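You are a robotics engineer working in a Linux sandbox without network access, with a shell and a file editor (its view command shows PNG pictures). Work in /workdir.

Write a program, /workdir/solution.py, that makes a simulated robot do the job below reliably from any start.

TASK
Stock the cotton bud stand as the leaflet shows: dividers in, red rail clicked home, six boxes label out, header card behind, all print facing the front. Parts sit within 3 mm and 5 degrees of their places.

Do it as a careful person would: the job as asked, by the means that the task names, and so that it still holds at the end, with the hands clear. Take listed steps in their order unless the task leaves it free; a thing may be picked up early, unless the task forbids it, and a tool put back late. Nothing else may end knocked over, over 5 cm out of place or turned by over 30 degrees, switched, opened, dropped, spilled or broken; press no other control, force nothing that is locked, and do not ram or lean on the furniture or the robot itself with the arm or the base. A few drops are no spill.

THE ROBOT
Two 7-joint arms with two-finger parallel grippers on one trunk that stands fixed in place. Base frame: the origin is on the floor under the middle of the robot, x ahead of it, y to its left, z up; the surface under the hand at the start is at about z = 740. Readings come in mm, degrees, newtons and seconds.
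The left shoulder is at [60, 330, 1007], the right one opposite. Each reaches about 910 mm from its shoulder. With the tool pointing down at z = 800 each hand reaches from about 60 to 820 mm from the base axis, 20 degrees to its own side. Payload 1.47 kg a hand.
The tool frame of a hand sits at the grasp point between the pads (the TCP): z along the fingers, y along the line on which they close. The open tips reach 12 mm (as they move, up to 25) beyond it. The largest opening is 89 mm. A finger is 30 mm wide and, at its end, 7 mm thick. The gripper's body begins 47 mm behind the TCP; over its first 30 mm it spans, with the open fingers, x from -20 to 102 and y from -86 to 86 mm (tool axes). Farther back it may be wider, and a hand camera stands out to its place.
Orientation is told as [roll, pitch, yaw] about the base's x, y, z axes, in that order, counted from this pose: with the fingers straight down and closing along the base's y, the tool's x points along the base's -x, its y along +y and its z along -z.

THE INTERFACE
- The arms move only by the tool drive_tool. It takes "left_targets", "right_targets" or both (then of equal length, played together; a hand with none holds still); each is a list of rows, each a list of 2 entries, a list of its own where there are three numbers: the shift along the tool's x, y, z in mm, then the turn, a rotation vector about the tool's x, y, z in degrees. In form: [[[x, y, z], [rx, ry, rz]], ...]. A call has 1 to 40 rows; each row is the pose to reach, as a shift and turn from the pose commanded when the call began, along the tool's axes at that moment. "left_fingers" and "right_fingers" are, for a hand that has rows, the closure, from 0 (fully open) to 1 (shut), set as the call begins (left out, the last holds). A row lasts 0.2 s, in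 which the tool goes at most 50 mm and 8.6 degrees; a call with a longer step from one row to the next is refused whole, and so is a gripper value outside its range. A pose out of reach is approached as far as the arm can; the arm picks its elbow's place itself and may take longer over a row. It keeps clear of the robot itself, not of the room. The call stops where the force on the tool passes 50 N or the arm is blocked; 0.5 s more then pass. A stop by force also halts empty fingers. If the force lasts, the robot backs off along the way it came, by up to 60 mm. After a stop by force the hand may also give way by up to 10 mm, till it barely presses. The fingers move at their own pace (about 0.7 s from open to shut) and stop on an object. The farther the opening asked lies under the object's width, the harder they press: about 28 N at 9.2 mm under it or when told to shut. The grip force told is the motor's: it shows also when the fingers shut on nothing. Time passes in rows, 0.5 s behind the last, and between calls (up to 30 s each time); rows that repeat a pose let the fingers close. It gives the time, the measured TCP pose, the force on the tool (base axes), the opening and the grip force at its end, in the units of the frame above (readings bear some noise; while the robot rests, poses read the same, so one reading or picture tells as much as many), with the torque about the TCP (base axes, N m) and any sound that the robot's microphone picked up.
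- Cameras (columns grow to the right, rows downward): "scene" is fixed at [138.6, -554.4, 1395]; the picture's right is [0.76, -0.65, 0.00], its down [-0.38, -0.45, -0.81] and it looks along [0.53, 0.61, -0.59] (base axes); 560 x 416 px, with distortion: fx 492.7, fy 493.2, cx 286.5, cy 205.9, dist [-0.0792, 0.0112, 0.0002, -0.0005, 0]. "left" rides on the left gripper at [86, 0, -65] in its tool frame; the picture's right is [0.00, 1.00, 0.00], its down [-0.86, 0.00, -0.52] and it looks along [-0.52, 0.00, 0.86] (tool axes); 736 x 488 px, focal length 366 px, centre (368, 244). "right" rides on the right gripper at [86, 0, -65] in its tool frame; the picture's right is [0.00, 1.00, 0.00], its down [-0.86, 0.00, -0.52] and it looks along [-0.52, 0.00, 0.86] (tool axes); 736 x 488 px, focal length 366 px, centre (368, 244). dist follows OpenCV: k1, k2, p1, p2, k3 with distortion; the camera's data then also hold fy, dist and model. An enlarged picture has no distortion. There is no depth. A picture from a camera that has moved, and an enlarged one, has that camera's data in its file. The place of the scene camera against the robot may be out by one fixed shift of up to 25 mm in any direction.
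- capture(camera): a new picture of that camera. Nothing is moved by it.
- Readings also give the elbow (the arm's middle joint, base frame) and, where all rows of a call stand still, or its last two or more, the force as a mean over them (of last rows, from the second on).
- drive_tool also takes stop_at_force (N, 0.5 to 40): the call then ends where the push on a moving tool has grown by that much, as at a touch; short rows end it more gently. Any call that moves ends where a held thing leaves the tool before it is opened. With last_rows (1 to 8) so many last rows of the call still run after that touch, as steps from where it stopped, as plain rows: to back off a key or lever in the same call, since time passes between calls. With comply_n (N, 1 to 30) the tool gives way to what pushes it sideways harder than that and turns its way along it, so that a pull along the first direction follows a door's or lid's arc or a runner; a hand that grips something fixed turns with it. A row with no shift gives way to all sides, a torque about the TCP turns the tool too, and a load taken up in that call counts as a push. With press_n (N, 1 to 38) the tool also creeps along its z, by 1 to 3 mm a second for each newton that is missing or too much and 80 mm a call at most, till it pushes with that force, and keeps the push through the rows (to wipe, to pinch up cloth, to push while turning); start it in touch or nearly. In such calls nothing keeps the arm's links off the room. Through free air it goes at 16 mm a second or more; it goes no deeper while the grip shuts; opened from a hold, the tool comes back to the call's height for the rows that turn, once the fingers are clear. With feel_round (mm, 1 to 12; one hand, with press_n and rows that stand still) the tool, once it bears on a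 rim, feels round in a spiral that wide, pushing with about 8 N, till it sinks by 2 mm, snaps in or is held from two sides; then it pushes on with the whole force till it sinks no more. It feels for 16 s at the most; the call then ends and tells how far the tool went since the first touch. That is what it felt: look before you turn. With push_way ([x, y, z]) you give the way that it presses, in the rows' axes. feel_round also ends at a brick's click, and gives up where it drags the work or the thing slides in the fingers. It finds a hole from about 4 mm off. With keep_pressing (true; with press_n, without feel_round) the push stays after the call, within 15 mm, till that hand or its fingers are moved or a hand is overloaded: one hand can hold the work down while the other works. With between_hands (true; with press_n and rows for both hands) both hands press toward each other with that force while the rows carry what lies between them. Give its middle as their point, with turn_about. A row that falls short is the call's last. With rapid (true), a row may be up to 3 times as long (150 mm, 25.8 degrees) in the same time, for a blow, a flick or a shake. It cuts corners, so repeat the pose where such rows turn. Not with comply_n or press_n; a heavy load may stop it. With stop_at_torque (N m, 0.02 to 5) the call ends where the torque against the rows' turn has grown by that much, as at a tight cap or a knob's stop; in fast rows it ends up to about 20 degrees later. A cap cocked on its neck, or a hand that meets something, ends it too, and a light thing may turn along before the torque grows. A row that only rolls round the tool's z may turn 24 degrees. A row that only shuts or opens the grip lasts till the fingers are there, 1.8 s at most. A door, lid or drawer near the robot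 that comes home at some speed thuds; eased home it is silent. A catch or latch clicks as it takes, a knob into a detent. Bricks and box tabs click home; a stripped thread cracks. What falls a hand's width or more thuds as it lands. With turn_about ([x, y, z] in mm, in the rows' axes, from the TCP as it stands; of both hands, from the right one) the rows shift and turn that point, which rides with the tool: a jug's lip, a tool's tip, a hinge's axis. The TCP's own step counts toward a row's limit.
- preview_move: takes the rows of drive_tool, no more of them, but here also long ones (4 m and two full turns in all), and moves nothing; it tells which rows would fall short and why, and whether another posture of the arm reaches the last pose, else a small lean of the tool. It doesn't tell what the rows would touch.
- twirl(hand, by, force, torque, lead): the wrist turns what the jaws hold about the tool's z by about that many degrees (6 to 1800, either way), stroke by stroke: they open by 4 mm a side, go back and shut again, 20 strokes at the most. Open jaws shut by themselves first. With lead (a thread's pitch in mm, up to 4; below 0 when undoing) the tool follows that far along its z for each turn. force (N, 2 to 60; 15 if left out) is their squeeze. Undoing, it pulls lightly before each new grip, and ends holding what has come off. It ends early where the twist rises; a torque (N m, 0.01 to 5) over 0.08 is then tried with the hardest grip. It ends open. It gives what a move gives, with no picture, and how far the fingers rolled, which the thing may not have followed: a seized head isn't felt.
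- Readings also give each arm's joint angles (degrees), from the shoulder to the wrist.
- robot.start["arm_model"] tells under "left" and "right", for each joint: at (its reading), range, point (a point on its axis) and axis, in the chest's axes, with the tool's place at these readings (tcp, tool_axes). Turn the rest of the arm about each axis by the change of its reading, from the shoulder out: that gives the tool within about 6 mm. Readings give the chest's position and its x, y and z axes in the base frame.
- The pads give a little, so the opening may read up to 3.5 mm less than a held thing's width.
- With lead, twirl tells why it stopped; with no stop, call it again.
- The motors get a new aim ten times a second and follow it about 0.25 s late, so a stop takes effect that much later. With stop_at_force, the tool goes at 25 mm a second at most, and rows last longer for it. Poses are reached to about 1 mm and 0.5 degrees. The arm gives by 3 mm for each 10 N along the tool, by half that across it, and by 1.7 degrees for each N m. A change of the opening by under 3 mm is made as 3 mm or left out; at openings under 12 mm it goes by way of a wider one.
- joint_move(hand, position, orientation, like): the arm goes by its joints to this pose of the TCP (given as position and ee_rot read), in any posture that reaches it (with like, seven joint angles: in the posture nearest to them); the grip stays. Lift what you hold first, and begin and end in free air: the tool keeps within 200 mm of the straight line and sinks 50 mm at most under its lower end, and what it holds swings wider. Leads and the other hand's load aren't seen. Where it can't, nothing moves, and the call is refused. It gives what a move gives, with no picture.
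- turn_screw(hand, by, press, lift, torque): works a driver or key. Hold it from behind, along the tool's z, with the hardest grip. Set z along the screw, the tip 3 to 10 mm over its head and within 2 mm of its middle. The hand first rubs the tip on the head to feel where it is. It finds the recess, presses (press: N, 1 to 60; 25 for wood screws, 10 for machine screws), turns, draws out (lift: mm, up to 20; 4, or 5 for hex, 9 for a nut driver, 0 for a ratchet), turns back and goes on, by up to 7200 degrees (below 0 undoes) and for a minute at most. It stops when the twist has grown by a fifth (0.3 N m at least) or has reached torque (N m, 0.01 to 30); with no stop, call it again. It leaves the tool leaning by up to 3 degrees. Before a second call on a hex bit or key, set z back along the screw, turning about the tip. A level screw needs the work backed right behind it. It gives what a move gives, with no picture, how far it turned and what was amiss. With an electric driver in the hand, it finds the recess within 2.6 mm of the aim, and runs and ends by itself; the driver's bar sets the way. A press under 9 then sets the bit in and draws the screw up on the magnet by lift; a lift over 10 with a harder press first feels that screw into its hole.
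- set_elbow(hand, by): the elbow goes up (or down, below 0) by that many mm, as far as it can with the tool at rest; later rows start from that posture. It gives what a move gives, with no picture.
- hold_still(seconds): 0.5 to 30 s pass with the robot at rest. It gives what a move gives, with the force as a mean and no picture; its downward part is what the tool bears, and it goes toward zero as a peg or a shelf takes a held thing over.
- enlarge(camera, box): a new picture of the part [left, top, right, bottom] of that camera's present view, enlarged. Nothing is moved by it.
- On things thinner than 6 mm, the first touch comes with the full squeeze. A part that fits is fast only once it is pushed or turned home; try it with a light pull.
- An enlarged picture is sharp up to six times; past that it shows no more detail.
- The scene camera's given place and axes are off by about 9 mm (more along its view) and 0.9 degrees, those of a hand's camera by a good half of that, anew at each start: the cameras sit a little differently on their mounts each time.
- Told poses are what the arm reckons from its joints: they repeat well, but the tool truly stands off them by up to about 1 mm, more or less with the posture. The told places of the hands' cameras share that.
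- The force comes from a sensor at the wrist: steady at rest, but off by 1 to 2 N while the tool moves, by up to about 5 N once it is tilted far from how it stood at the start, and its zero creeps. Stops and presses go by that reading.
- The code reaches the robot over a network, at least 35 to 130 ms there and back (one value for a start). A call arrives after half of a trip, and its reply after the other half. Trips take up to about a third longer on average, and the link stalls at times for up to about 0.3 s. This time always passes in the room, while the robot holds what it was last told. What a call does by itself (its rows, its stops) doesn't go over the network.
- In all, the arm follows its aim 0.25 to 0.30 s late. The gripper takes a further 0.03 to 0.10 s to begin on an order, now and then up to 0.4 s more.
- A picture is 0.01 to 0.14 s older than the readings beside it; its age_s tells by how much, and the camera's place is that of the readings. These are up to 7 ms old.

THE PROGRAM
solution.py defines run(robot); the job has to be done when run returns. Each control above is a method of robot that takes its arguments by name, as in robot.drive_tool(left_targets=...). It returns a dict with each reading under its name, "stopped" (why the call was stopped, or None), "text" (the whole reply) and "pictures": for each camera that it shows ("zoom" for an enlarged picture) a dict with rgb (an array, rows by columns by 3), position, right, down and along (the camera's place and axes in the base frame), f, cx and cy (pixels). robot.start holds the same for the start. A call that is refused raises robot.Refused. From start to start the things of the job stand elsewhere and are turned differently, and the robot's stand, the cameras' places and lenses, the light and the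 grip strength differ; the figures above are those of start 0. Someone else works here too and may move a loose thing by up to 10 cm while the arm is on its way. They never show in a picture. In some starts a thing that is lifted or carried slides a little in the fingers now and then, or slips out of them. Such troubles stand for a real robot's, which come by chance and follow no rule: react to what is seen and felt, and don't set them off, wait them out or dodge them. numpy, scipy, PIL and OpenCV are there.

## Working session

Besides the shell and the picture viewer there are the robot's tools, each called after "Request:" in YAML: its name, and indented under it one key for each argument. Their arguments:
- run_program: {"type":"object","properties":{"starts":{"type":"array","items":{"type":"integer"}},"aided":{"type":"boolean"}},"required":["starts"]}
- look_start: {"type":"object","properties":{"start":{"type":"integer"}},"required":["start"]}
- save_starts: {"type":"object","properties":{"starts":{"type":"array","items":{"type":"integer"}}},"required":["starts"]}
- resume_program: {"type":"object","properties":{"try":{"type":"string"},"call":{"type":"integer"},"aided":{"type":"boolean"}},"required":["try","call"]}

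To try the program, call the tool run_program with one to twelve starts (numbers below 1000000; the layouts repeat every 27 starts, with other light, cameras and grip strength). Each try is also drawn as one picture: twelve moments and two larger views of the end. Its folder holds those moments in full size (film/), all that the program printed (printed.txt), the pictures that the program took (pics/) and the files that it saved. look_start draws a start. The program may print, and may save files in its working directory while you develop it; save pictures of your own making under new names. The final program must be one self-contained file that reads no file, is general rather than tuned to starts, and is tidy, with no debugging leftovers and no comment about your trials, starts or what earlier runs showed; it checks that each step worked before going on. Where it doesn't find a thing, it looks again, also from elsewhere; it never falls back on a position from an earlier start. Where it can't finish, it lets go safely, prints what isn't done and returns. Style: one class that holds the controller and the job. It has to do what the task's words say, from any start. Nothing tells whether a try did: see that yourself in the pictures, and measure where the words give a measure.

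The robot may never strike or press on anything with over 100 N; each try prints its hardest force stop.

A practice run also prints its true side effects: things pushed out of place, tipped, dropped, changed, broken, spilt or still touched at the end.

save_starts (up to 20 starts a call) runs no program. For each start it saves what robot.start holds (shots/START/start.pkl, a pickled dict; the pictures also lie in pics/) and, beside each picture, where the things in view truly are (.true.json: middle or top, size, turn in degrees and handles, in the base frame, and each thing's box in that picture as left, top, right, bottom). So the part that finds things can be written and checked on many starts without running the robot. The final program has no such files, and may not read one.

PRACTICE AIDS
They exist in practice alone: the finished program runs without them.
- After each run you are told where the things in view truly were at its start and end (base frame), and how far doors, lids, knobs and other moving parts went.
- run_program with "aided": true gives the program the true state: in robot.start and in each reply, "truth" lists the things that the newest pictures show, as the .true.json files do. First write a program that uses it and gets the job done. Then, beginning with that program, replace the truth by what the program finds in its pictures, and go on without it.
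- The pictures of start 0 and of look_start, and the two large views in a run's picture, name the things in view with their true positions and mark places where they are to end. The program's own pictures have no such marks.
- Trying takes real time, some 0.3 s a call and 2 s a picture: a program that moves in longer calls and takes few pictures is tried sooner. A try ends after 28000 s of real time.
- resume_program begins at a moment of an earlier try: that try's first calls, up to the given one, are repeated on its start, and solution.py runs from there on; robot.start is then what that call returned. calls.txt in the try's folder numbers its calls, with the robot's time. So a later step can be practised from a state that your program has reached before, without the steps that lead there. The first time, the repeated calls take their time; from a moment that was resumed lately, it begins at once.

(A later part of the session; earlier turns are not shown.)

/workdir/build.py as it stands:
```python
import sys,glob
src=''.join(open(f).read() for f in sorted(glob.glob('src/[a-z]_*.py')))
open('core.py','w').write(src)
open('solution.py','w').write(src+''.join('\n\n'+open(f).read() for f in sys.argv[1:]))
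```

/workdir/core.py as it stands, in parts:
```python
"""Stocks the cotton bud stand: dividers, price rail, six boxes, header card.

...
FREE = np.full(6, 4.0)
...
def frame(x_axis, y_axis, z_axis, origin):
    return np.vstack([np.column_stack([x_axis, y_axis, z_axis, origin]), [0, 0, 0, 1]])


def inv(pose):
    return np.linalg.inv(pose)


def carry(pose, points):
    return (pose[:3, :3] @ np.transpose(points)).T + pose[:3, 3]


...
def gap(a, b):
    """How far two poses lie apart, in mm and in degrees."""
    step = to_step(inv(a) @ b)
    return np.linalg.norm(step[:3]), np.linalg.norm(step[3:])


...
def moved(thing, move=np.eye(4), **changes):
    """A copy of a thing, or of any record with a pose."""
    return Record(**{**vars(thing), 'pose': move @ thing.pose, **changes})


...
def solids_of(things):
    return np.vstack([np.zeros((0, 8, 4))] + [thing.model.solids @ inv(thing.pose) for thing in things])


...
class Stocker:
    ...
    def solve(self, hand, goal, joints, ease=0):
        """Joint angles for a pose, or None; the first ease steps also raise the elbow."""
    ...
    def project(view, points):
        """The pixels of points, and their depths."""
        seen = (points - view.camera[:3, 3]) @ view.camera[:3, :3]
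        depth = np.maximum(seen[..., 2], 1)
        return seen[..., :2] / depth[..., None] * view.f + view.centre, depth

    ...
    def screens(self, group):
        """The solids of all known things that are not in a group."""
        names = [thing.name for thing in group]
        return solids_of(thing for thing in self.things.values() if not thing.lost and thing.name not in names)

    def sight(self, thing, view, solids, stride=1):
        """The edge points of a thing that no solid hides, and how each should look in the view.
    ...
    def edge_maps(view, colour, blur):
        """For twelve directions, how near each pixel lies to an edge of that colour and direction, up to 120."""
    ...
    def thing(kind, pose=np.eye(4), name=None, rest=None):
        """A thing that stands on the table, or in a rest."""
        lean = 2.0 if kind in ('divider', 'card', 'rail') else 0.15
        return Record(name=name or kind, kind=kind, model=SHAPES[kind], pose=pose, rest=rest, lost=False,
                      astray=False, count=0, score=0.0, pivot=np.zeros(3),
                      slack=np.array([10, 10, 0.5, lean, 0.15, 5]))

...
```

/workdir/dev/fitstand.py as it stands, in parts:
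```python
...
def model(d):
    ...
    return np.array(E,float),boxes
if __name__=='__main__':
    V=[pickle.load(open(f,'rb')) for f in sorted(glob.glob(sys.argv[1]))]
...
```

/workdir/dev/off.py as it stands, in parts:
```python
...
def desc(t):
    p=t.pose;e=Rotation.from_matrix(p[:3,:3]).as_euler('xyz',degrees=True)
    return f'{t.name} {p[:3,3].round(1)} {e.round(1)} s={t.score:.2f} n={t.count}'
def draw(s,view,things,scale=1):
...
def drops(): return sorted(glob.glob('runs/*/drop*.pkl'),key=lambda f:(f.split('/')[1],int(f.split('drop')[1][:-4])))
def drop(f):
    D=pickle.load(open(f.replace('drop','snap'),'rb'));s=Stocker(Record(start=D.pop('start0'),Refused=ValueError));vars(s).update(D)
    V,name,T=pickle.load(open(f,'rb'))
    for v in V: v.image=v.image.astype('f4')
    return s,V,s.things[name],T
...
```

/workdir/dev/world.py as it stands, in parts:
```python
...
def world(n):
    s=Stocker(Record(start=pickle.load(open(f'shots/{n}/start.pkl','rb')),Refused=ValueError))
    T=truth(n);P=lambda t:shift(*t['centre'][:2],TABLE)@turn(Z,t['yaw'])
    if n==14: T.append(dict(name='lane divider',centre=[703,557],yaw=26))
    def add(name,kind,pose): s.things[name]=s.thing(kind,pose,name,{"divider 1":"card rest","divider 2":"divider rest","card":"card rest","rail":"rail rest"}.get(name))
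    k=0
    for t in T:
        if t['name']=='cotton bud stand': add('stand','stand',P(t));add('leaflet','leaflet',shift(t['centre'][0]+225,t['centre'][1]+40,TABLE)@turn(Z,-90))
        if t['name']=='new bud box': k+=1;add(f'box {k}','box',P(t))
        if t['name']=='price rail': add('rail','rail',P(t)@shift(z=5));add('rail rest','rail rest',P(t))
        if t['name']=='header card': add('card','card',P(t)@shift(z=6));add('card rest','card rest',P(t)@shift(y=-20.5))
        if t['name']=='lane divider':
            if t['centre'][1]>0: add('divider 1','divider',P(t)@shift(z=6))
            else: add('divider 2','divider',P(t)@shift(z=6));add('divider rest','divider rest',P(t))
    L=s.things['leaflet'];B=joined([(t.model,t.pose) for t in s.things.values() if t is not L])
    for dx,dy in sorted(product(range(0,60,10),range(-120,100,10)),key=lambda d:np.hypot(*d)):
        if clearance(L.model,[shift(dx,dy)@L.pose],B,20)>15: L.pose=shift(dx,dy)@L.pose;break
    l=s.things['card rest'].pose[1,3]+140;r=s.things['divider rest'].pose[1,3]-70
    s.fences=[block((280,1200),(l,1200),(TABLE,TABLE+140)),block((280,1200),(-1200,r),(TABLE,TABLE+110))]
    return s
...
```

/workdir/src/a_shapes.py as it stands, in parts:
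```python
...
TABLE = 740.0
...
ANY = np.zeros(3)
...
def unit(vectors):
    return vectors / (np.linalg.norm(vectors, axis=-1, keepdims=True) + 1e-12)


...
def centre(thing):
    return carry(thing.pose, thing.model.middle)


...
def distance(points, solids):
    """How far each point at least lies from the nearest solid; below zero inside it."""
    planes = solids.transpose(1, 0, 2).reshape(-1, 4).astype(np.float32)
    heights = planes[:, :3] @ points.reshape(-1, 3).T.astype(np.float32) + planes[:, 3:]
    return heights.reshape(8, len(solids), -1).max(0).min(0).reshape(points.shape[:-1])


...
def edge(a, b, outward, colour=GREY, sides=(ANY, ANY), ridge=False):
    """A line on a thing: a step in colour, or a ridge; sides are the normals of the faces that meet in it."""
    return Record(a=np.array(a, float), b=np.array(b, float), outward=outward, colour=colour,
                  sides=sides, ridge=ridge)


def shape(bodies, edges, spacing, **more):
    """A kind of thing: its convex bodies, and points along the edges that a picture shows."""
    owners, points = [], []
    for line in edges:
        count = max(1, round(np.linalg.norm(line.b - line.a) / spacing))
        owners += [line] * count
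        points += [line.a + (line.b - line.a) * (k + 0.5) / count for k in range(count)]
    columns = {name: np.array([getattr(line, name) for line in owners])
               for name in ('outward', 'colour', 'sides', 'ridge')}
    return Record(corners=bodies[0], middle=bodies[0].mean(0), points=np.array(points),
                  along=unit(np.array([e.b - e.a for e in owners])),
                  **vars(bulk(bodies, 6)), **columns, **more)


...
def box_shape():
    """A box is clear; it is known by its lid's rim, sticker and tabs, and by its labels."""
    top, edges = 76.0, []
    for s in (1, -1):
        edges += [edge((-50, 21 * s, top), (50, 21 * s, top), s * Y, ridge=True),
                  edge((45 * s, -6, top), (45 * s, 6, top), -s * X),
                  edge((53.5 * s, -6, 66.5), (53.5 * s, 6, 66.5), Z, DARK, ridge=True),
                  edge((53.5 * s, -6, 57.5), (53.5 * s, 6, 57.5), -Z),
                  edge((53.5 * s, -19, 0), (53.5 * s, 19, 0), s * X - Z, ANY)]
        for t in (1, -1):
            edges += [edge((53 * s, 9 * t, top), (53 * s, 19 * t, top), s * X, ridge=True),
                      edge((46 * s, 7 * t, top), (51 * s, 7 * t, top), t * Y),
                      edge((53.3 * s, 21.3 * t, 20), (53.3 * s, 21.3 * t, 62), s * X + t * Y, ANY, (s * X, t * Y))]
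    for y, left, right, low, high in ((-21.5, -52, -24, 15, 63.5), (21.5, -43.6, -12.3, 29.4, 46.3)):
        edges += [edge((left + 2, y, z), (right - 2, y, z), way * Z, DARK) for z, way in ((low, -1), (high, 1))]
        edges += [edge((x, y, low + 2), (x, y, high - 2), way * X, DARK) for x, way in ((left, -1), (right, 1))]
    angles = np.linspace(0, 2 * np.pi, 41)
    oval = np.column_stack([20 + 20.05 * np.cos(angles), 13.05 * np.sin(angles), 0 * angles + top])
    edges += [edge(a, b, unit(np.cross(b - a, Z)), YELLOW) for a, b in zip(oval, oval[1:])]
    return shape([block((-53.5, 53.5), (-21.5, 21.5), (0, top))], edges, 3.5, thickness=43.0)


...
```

View /workdir/o.png

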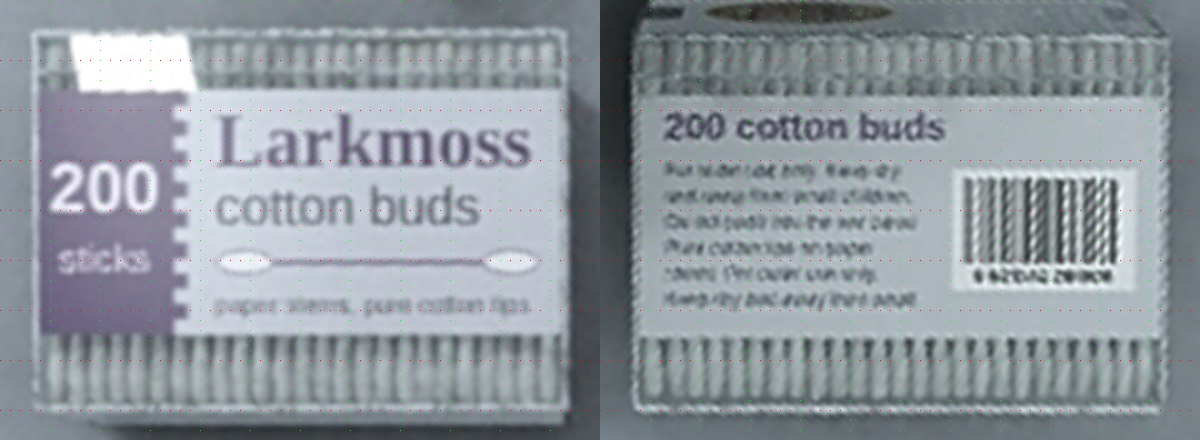

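```bash
cd /workdir; export OMP_NUM_THREADS=1 OPENBLAS_NUM_THREADS=1
python - <<'E'
p='src/a_shapes.py';s=open(p).read()
s=s.replace("""    return Record(corners=bodies[0], middle=bodies[0].mean(0), points=np.array(points),
""","""    lines = np.array([(e.a, e.b) for e in edges if np.linalg.norm(e.b - e.a) > 27])
    return Record(corners=bodies[0], middle=bodies[0].mean(0), points=np.array(points), lines=lines,
""")
s=s.replace("""                  edge((45 * s, -6, top), (45 * s, 6, top), -s * X),
""","""                  edge((-50, 21.3 * s, 0.3), (50, 21.3 * s, 0.3), s * Y - Z, ANY),
                  edge((-8 + 14 * s, 21.5 * s, 63.5), (50, 21.5 * s, 63.5), Z),
                  edge((-8 + 14 * s, 21.5 * s, 15), (50, 21.5 * s, 15), -Z),
                  edge((45 * s, -6, top), (45 * s, 6, top), -s * X),
""").replace("(-8 + 14 * s,","(-36 - 14 * s,")
open(p,'w').write(s)
E
python build.py
cat > t3.py <<'E'
from dev.off import *
from scipy.spatial import KDTree
def segments(view):
    red, green, _ = cv2.split(view.image)
    detector = cv2.createLineSegmentDetector(cv2.LSD_REFINE_STD, 0.8, 0.8, 1.2)
    found = [detector.detect(np.clip(channel, 0, 255).astype(np.uint8))[0]
             for channel in (190 * np.sqrt(view.image.mean(2)), 128 + 80 * (red - green))]
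    ends = np.vstack([np.zeros((0, 1, 4))] + [each for each in found if each is not None]).reshape(-1, 2, 2) + 0.125
    return ends[np.linalg.norm(ends[:, 1] - ends[:, 0], axis=1) > 20]
def strokes(self, views, target):
    """Straight edges in space near a target that several views agree on and no known thing explains."""
    solids, found = self.screens([]), []
    rays = [np.dstack([(ends - view.centre) / view.f, np.ones((len(ends), 2))]) @ view.camera[:3, :3].T
            for view, ends in zip(views, map(segments, views))]
    for i, j in combinations(range(len(views)), 2):
        eyes, shares = [views[k].camera[:3, 3] for k in (i, j)], []
        planes = [unit(np.cross(rays[k][:, 0], rays[k][:, 1])) for k in (i, j)]
        a, b = np.nonzero(np.abs(planes[0] @ planes[1].T) < 0.96)
        along = unit(np.cross(planes[0][a], planes[1][b]))
        ends = [eye + ray * ((plane @ (other - eye))[:, None] / ((ray * plane[:, None]).sum(2) + 1e-9))[..., None]
                for eye, other, ray, plane in ((*eyes, rays[i][a], planes[1][b]), (*eyes[::-1], rays[j][b], planes[0][a]))]
        spans = np.sort(((np.array(ends) - ends[0][:, :1]) * along[:, None]).sum(3), axis=2)
        shared = np.column_stack([spans[..., 0].max(0), spans[..., 1].min(0)])
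        lines = ends[0][:, :1] + shared[..., None] * along[:, None]
        keep = ((np.diff(shared)[:, 0] > np.maximum(16, 0.3 * np.ptp(spans, axis=(0, 2))))
                & (np.abs(lines - target).max((1, 2)) < 330) & (np.abs(lines[..., 2] - TABLE - 116) < 115).all(1))
        found.append(lines[keep])
    lines = np.vstack(found);n0=len(lines)
    points = np.linspace(lines[:, 0], lines[:, 1], 9, axis=1)
    support = []
    for view in views:
        pixels = self.project(view, points)[0]
        du, dv = (pixels[:, -1] - pixels[:, 0]).T
        way = np.round(np.degrees(np.arctan2(-du, dv)) / 30).astype(int) % 12
        framed = self.framed(view, pixels)
        u, v = (pixels * framed[..., None] + 0.5).astype(int).transpose(2, 0, 1)
        support.append(np.sort(self.edge_maps(view, ANY, 1)[way[:, None], v, u] * framed, axis=1)[:, 2])
    support = np.clip(np.array(support) / 25, 0, 1).sum(0)
    keep = support > 3.2;n1=keep.sum()
    keep[keep] = (distance(points[keep], solids) > 1.5).sum(1) > 3
    worth = (support[keep] - 2.5) * np.sqrt(np.linalg.norm(lines[keep, 1] - lines[keep, 0], axis=1))
    order = np.argsort(-worth);lines,points=lines[keep][order],points[keep][order]
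    chosen=[]
    while len(lines) and len(chosen)<120:
        (a,b)=lines[0];chosen.append(lines[0]);d=unit(b-a);t=np.clip((points-a)@d,-3,np.linalg.norm(b-a)+3)
        fresh=(np.linalg.norm(points-a-t[...,None]*d,axis=2)>2.2).sum(1)>3
        lines,points=lines[fresh],points[fresh]
    print('lines',[len(r) for r in rays],n0,n1,keep.sum(),len(chosen))
    return np.array(chosen)
def show(s,v,L):
    im=rgb(s,v)
    for k,l in enumerate(L):
        p=s.project(v,l)[0].round().astype(int);cv2.line(im,tuple(p[0].tolist()),tuple(p[1].tolist()),(0,0,255) if k<40 else (0,255,0),1)
    return im
if __name__=='__main__':
    ims=[]
    for i in map(int,sys.argv[1:]):
        s,V,p,T=drop(drops()[i]);t0=time.time();L=strokes(s,V,centre(p));print(time.time()-t0);ims.append(show(s,V[-1],L))
    cv2.imwrite('o.png',np.vstack([np.hstack(ims[i:i+2]) for i in range(0,len(ims),2)]))
E
python t3.py 0 22 6 15 24 26
```

```text
lines [308, 313, 300, 324, 298, 324] 18067 2460 2071 120
1.5501694679260254
lines [218, 284, 252, 221, 196, 189] 12313 983 477 120
0.925668478012085
lines [197, 244, 210, 310, 207, 206] 9618 893 488 120
0.9062602519989014
lines [306, 301, 292, 331, 279, 291] 15160 1911 911 120
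1.2812576293945312
lines [334, 387, 306, 315, 314, 334] 17231 1790 755 120
1.5358221530914307
lines [297, 281, 266, 302, 323, 280] 14496 1229 622 120
1.2640368938446045
```

View /workdir/o.png

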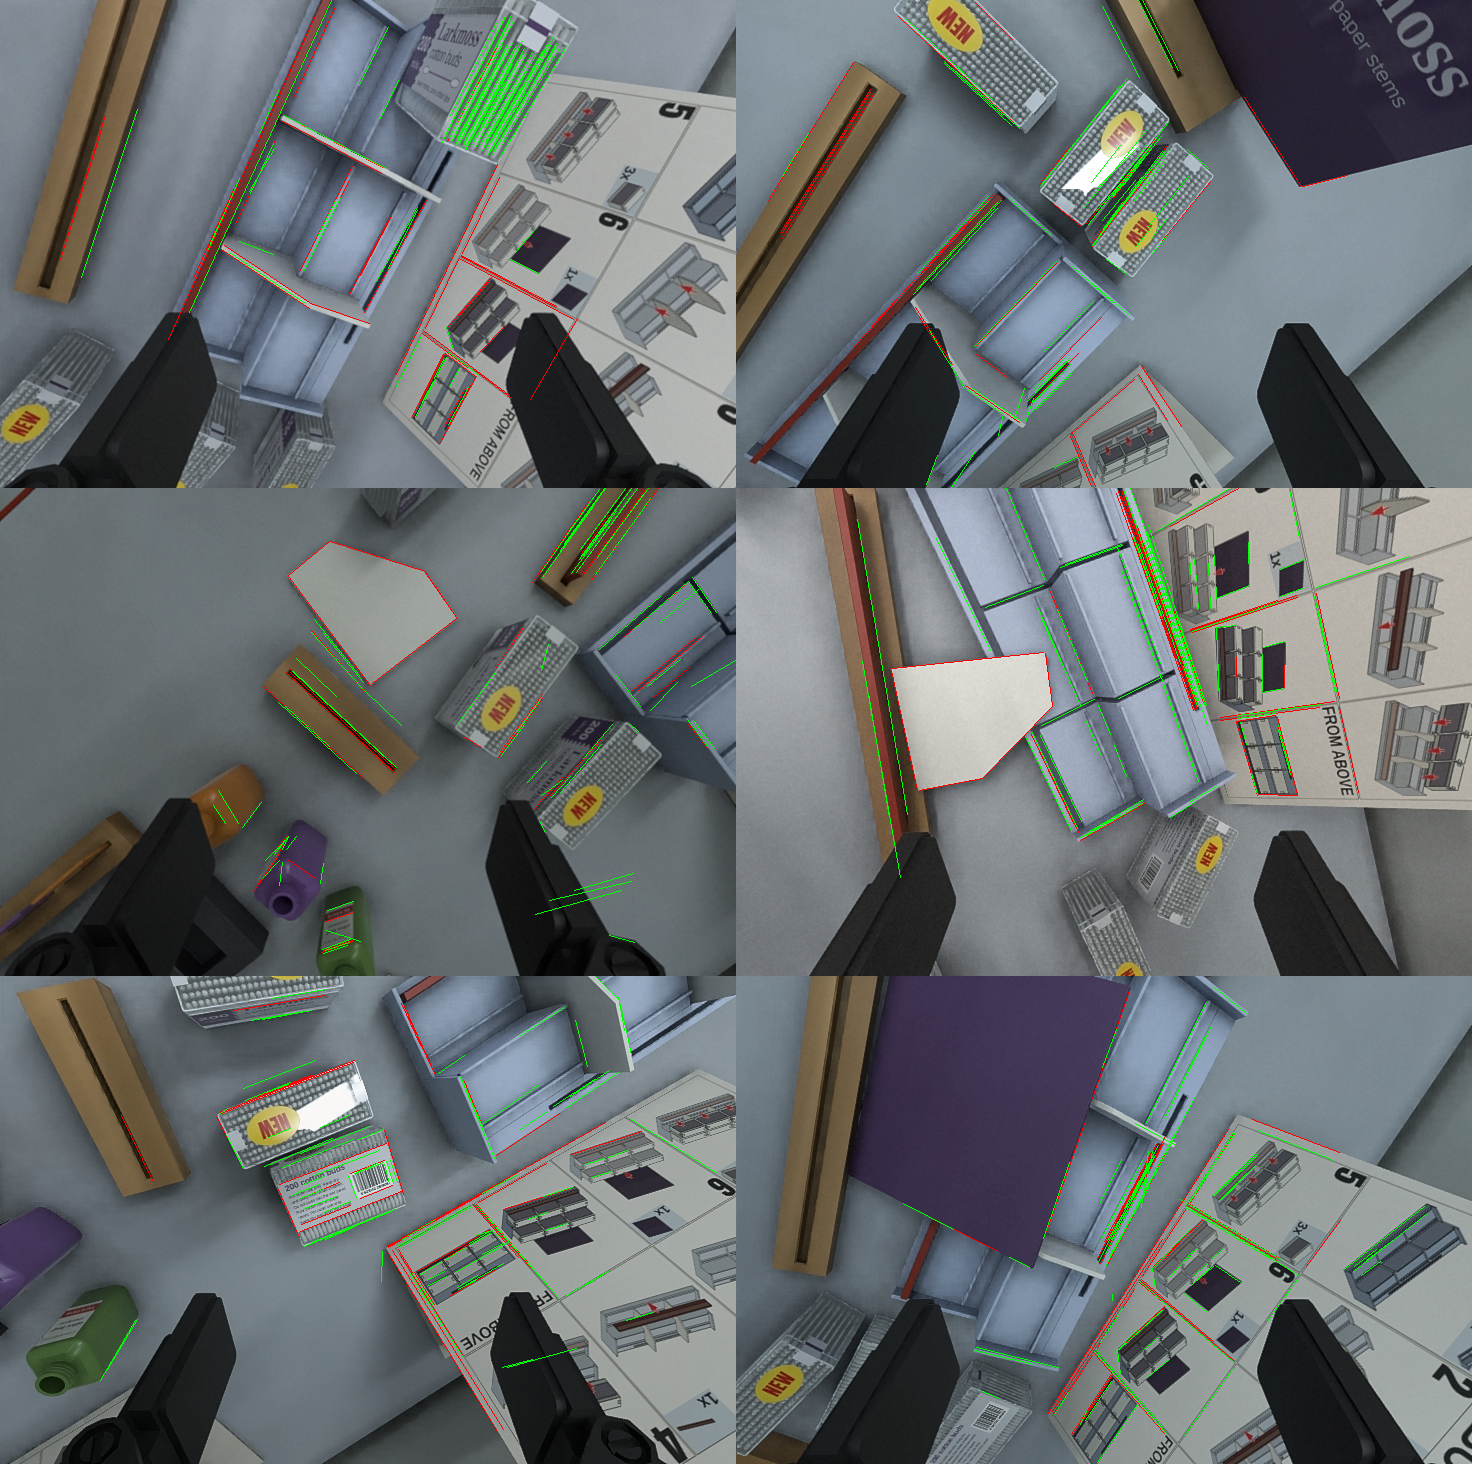

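```bash
cd /workdir; export OMP_NUM_THREADS=1 OPENBLAS_NUM_THREADS=1
cat > t3.py <<'E'
from dev.off import *
from scipy.spatial import KDTree
def segments(view):
    red, green, _ = cv2.split(view.image)
    detector = cv2.createLineSegmentDetector(cv2.LSD_REFINE_STD, 0.8, 0.8, 1.2)
    found = [detector.detect(np.clip(channel, 0, 255).astype(np.uint8))[0]
             for channel in (190 * np.sqrt(view.image.mean(2)), 128 + 80 * (red - green))]
    ends = np.vstack([np.zeros((0, 1, 4))] + [each for each in found if each is not None]).reshape(-1, 2, 2) + 0.125
    return ends[np.linalg.norm(ends[:, 1] - ends[:, 0], axis=1) > 16]
def crossings(views, flat, target):
    """The stretches of line in space that two views' segments would have in common."""
    eyes = [view.camera[:3, 3] for view in views]
    rays = [np.dstack([(ends - view.centre) / view.f, np.ones((len(ends), 2))]) @ view.camera[:3, :3].T
            for view, ends in zip(views, flat)]
    planes, found = [unit(np.cross(ray[:, 0], ray[:, 1])) for ray in rays], []
    for i, j in combinations(range(len(views)), 2):
        a, b = np.nonzero(np.abs(planes[i] @ planes[j].T) < 0.94)
        along = unit(np.cross(planes[i][a], planes[j][b]))[:, None]
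        ends = np.array([eyes[k] + ray * ((plane @ (eyes[l] - eyes[k]))[:, None] / (np.einsum('nek,nk->ne', ray, plane) + 1e-9))[..., None]
                for k, l, ray, plane in ((i, j, rays[i][a], planes[j][b]), (j, i, rays[j][b], planes[i][a]))])
        spans = np.sort(((ends - ends[0, :, :1]) * along).sum(3), axis=2)
        shared = np.column_stack([spans[..., 0].max(0), spans[..., 1].min(0)])
        lines = ends[0, :, :1] + shared[..., None] * along
        found.append(lines[(np.diff(shared)[:, 0] > np.maximum(14, 0.3 * np.ptp(spans, axis=(0, 2))))
                & (np.abs(lines - target).max((1, 2)) < 380) & (np.abs(lines[..., 2] - TABLE - 116) < 115).all(1)])
    return np.vstack(found)
def strokes(self, views, target):
    """Straight edges in space near a target that several views agree on and no known thing explains."""
    flat = [segments(view) for view in views]
    lines = crossings(views, flat, target);n0=len(lines)
    nearest, agreement = np.zeros((2, len(lines), len(views)))
    for k, (view, ends) in enumerate(zip(views, flat)):
        along = unit(ends[:, 1] - ends[:, 0]);length=np.linalg.norm(ends[:, 1] - ends[:, 0],axis=1).astype('f4')
        across = along[:, ::-1] * (-1, 1)
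        for first in range(0, len(lines), 2000):
            pixels = self.project(view, lines[first:first + 2000])[0].transpose(1, 0, 2)
            u, v = (np.float32(pixels) @ np.float32(axis.T) - np.float32((ends[:, 0] * axis).sum(1)) for axis in (along, across))
            share = (np.minimum(u.max(0), length) - np.maximum(u.min(0), 0)) / (np.abs(u[0]-u[1]) + 1)
            fit = np.clip(2 * share, 0, 1) / (1 + (v ** 2).sum(0) ** 2 / 9)
            nearest[first:first + 2000, k], agreement[first:first + 2000, k] = fit.argmax(1), fit.max(1)
    worth = (agreement.sum(1) - 2) * np.linalg.norm(lines[:, 1] - lines[:, 0], axis=1) ** 0.25
    solids, used, chosen = self.screens([]), set(), []
    for i in np.argsort(-worth)[:(agreement.sum(1) > 2.6).sum()]:
        own = {(k, nearest[i, k]) for k in np.nonzero(agreement[i] > 0.45)[0]} - used
        if len(own) > 2:
            used |= own
            if np.median(distance(np.linspace(*lines[i], 7), solids)) > 2.2:
                chosen.append(lines[i])
    print('lines',[len(r) for r in flat],n0,len(chosen),end=' ')
    return np.array(chosen)
def pairs(lines):
    """For each two lines that cross or nearly: a frame at the crossing, angle, gap, extents"""
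    found=[]
    for p,q in product(lines,lines):
        a,b=unit(p[1]-p[0]),unit(q[1]-q[0])
        if abs(a@b)<.87:
            n=unit(np.cross(a,b));s,t,g=np.linalg.solve(np.column_stack([a,-b,n]),q[0]-p[0])
            found.append((frame(a,np.cross(n,a),n,p[0]+s*a+g/2*n),np.degrees(np.arccos(a@b)),g,-s,np.linalg.norm(p[1]-p[0])-s,-t,np.linalg.norm(q[1]-q[0])-t))
    return np.array([f[0] for f in found]),np.array([f[1:] for f in found])
def guesses(self,model,lines,views,n=400):
    own=pairs(np.vstack([model.lines,model.lines[:,::-1]]));seen=pairs(lines[:90]);poses=[];inverse=inv(own[0])
    for F,m in zip(*seen):
        d=own[1]-m
        ok=(np.abs(d[:,0])<4)&(np.abs(d[:,1])<2.5)&(d[:,2]<7)&(d[:,3]>-7)&(d[:,4]<7)&(d[:,5]>-7)
        poses.append(F@inverse[ok])
    poses=np.concatenate(poses);n0=len(poses)
    poses=poses[(poses[:,2,:3]@model.corners.T).min(1)+poses[:,2,3]>TABLE-4]
    key=np.c_[(poses[:,:3,:3]@model.middle+poses[:,:3,3])/4,poses[:,:3,:2].reshape(-1,6)*12].round()
    poses=poses[np.unique(key,axis=0,return_index=True)[1]];n1=len(poses)
    pts=np.vstack([np.linspace(a,b,int(np.linalg.norm(b-a)/5)+2) for a,b in lines]);tree=KDTree(pts)
    mp=np.vstack([np.linspace(a,b,int(np.linalg.norm(b-a)/12)+2)[1:] for a,b in model.lines])
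    P=poses[:,None,:3,3]+mp@poses[:,:3,:3].transpose(0,2,1)
    d=tree.query(P,distance_upper_bound=4)[0];sc=np.clip(4.5-d,0,2).sum(1)
    print('guesses',n0,n1,end=' ')
    return poses[np.argsort(-sc)[:n]]
def rate(self,thing,views,solids):
    total=count=0;solids=np.vstack([solids,solids_of([thing])])
    for view in views:
        seen=self.sight(thing,view,np.vstack([solids,view.hands]),2);k=self.framed(view,seen.pixels)
        u,v=(seen.pixels[k]+.5).astype(int).T;way=np.round(np.degrees(np.arctan2(*seen.normal[k].T[::-1]))/30).astype(int)%12
        for colour in set(map(tuple,seen.colour[k])):
            own=(seen.colour[k]==colour).all(1);total+=self.edge_maps(view,np.array(colour),2)[way[own],v[own],u[own]].sum(dtype=int)
        count+=k.sum()
    return total/(count+len(thing.model.points)/3)
def find(self,part,views):
    t0=time.time();lines=strokes(self,views,centre(part));solids=self.screens([])
    part=moved(part,pivot=part.model.middle,slack=FREE)
    G=[moved(part,pose=p) for p in guesses(self,part.model,lines,views,1500)]
    G=[g for g in G if distance(carry(g.pose,part.model.middle+.85*(part.model.rims[::3]-part.model.middle)),solids).min()>-2][:250]
    t1=time.time();G.sort(key=lambda g:-rate(self,g,views,solids));t2=time.time();out=[]
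    for k,g in enumerate(G):
        if all(gap(g.pose,o.pose)[0]>6 or gap(g.pose,o.pose)[1]>6 for o in out) and len(out)<12:
            self.fit([g],views,(6,4,3,2,2));g.rank=k;out.append(g)
    print(f't {t1-t0:.1f} {t2-t1:.1f} {time.time()-t2:.1f}')
    return sorted(out,key=lambda g:-g.score*g.count/(g.count+100)),lines
def show(s,v,L):
    im=rgb(s,v)
    for k,l in enumerate(L):
        p=s.project(v,l)[0].round().astype(int);cv2.line(im,tuple(p[0].tolist()),tuple(p[1].tolist()),(0,0,255) if k<40 else (0,255,0),1)
    return im
NAMES={'box':'new bud box','divider':'lane divider','rail':'price rail','card':'header card'}
if __name__=='__main__':
    ims=[];known={};last=None
    for i in map(int,sys.argv[1:]):
        f=drops()[i];s,V,p,T=drop(f)
        if f.split('/')[1]!=last: known={};last=f.split('/')[1]
        s.things.update(known)
        for t in s.things.values():
            if not t.lost:
                c=moved(t);s.fit([c],V,(5,3,2,2))
                if c.score>.6 and c.count>100: t.pose=c.pose
                elif c.count>300: print('  displaced',desc(c));t.lost=True
        print(i,p.name,end=' ');out,L=find(s,p,V)
        for g in out[:3]:
            e=min([np.linalg.norm(centre(g)-t['centre']) for t in T if t['name']==NAMES[p.kind]]+[999]);print('    ',desc(g),'rank',g.rank,'err',round(e,1),'away',round(np.linalg.norm((centre(g)-centre(p))[:2])))
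        if out and out[0].score>.6: out[0].lost=False;known[p.name]=out[0]
        ims.append(cv2.resize(np.hstack([show(s,V[-1],L),draw(s,V[-1],out[:1]) if out else rgb(s,V[-1])]),None,fx=.65,fy=.65,interpolation=cv2.INTER_AREA))
        cv2.imwrite(f'/tmp/d{i}.png',ims[-1])
E
(python t3.py $(seq 0 14) > o1 2>&1 & python t3.py $(seq 15 26) > o2 2>&1; wait); cat o1 o2 | cut -c1-150
```

```text
  displaced stand [667.7  41.  740. ] [ -0.1   0.2 -99.9] s=0.18 n=5050
0 box 2 lines [365, 383, 389, 416, 375, 415] 21617 169 Traceback (most recent call last):
  File "/workdir/t3.py", line 113, in <module>
    print(i,p.name,end=' ');out,L=find(s,p,V)
                                  ~~~~^^^^^^^
  File "/workdir/t3.py", line 88, in find
    G=[moved(part,pose=p) for p in guesses(self,part.model,lines,views,1500)]
                                   ~~~~~~~^^^^^^^^^^^^^^^^^^^^^^^^^^^^^^^^^^
  File "/workdir/t3.py", line 61, in guesses
    own=pairs(np.vstack([model.lines,model.lines[:,::-1]]));seen=pairs(lines[:90]);poses=[];inverse=inv(own[0])
                         ^^^^^^^^^^^
AttributeError: 'types.SimpleNamespace' object has no attribute 'lines'. Did you mean: 'sides'?
15 right divider lines [381, 383, 412, 428, 368, 375] 18399 108 Traceback (most recent call last):
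  File "/workdir/t3.py", line 113, in <module>
    print(i,p.name,end=' ');out,L=find(s,p,V)
                                  ~~~~^^^^^^^
  File "/workdir/t3.py", line 88, in find
    G=[moved(part,pose=p) for p in guesses(self,part.model,lines,views,1500)]
                                   ~~~~~~~^^^^^^^^^^^^^^^^^^^^^^^^^^^^^^^^^^
  File "/workdir/t3.py", line 61, in guesses
    own=pairs(np.vstack([model.lines,model.lines[:,::-1]]));seen=pairs(lines[:90]);poses=[];inverse=inv(own[0])
                         ^^^^^^^^^^^
AttributeError: 'types.SimpleNamespace' object has no attribute 'lines'. Did you mean: 'sides'?
```

```bash
cd /workdir; ls; wc -l src/*.py dev/*.py t3.py
```

```text
build.py
core.py
dev
lay.png
lay.py
lg.sh
m.png
m2.png
m3.png
o.png
o1
o2
old
p
pics
res.sh
runs
shots
solution.py
src
start0
t.py
t2.py
t3.py
t4.py
tab.py
   372 src/a_shapes.py
   316 src/b_motion.py
   204 src/c_vision.py
   173 src/d_finding.py
   172 src/e_planning.py
   275 src/f_hands.py
    63 src/g_mending.py
    89 src/h_job.py
    81 dev/base.py
    18 dev/collect.py
    34 dev/drop.py
    29 dev/edge.py
    12 dev/exp.py
    14 dev/exp1.py
    68 dev/fitstand.py
    20 dev/kin.py
    14 dev/mont.py
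    54 dev/off.py
    23 dev/planall.py
    32 dev/rec.py
     8 dev/rect.py
    24 dev/try1.py
    24 dev/world.py
   118 t3.py
  2237 total
```

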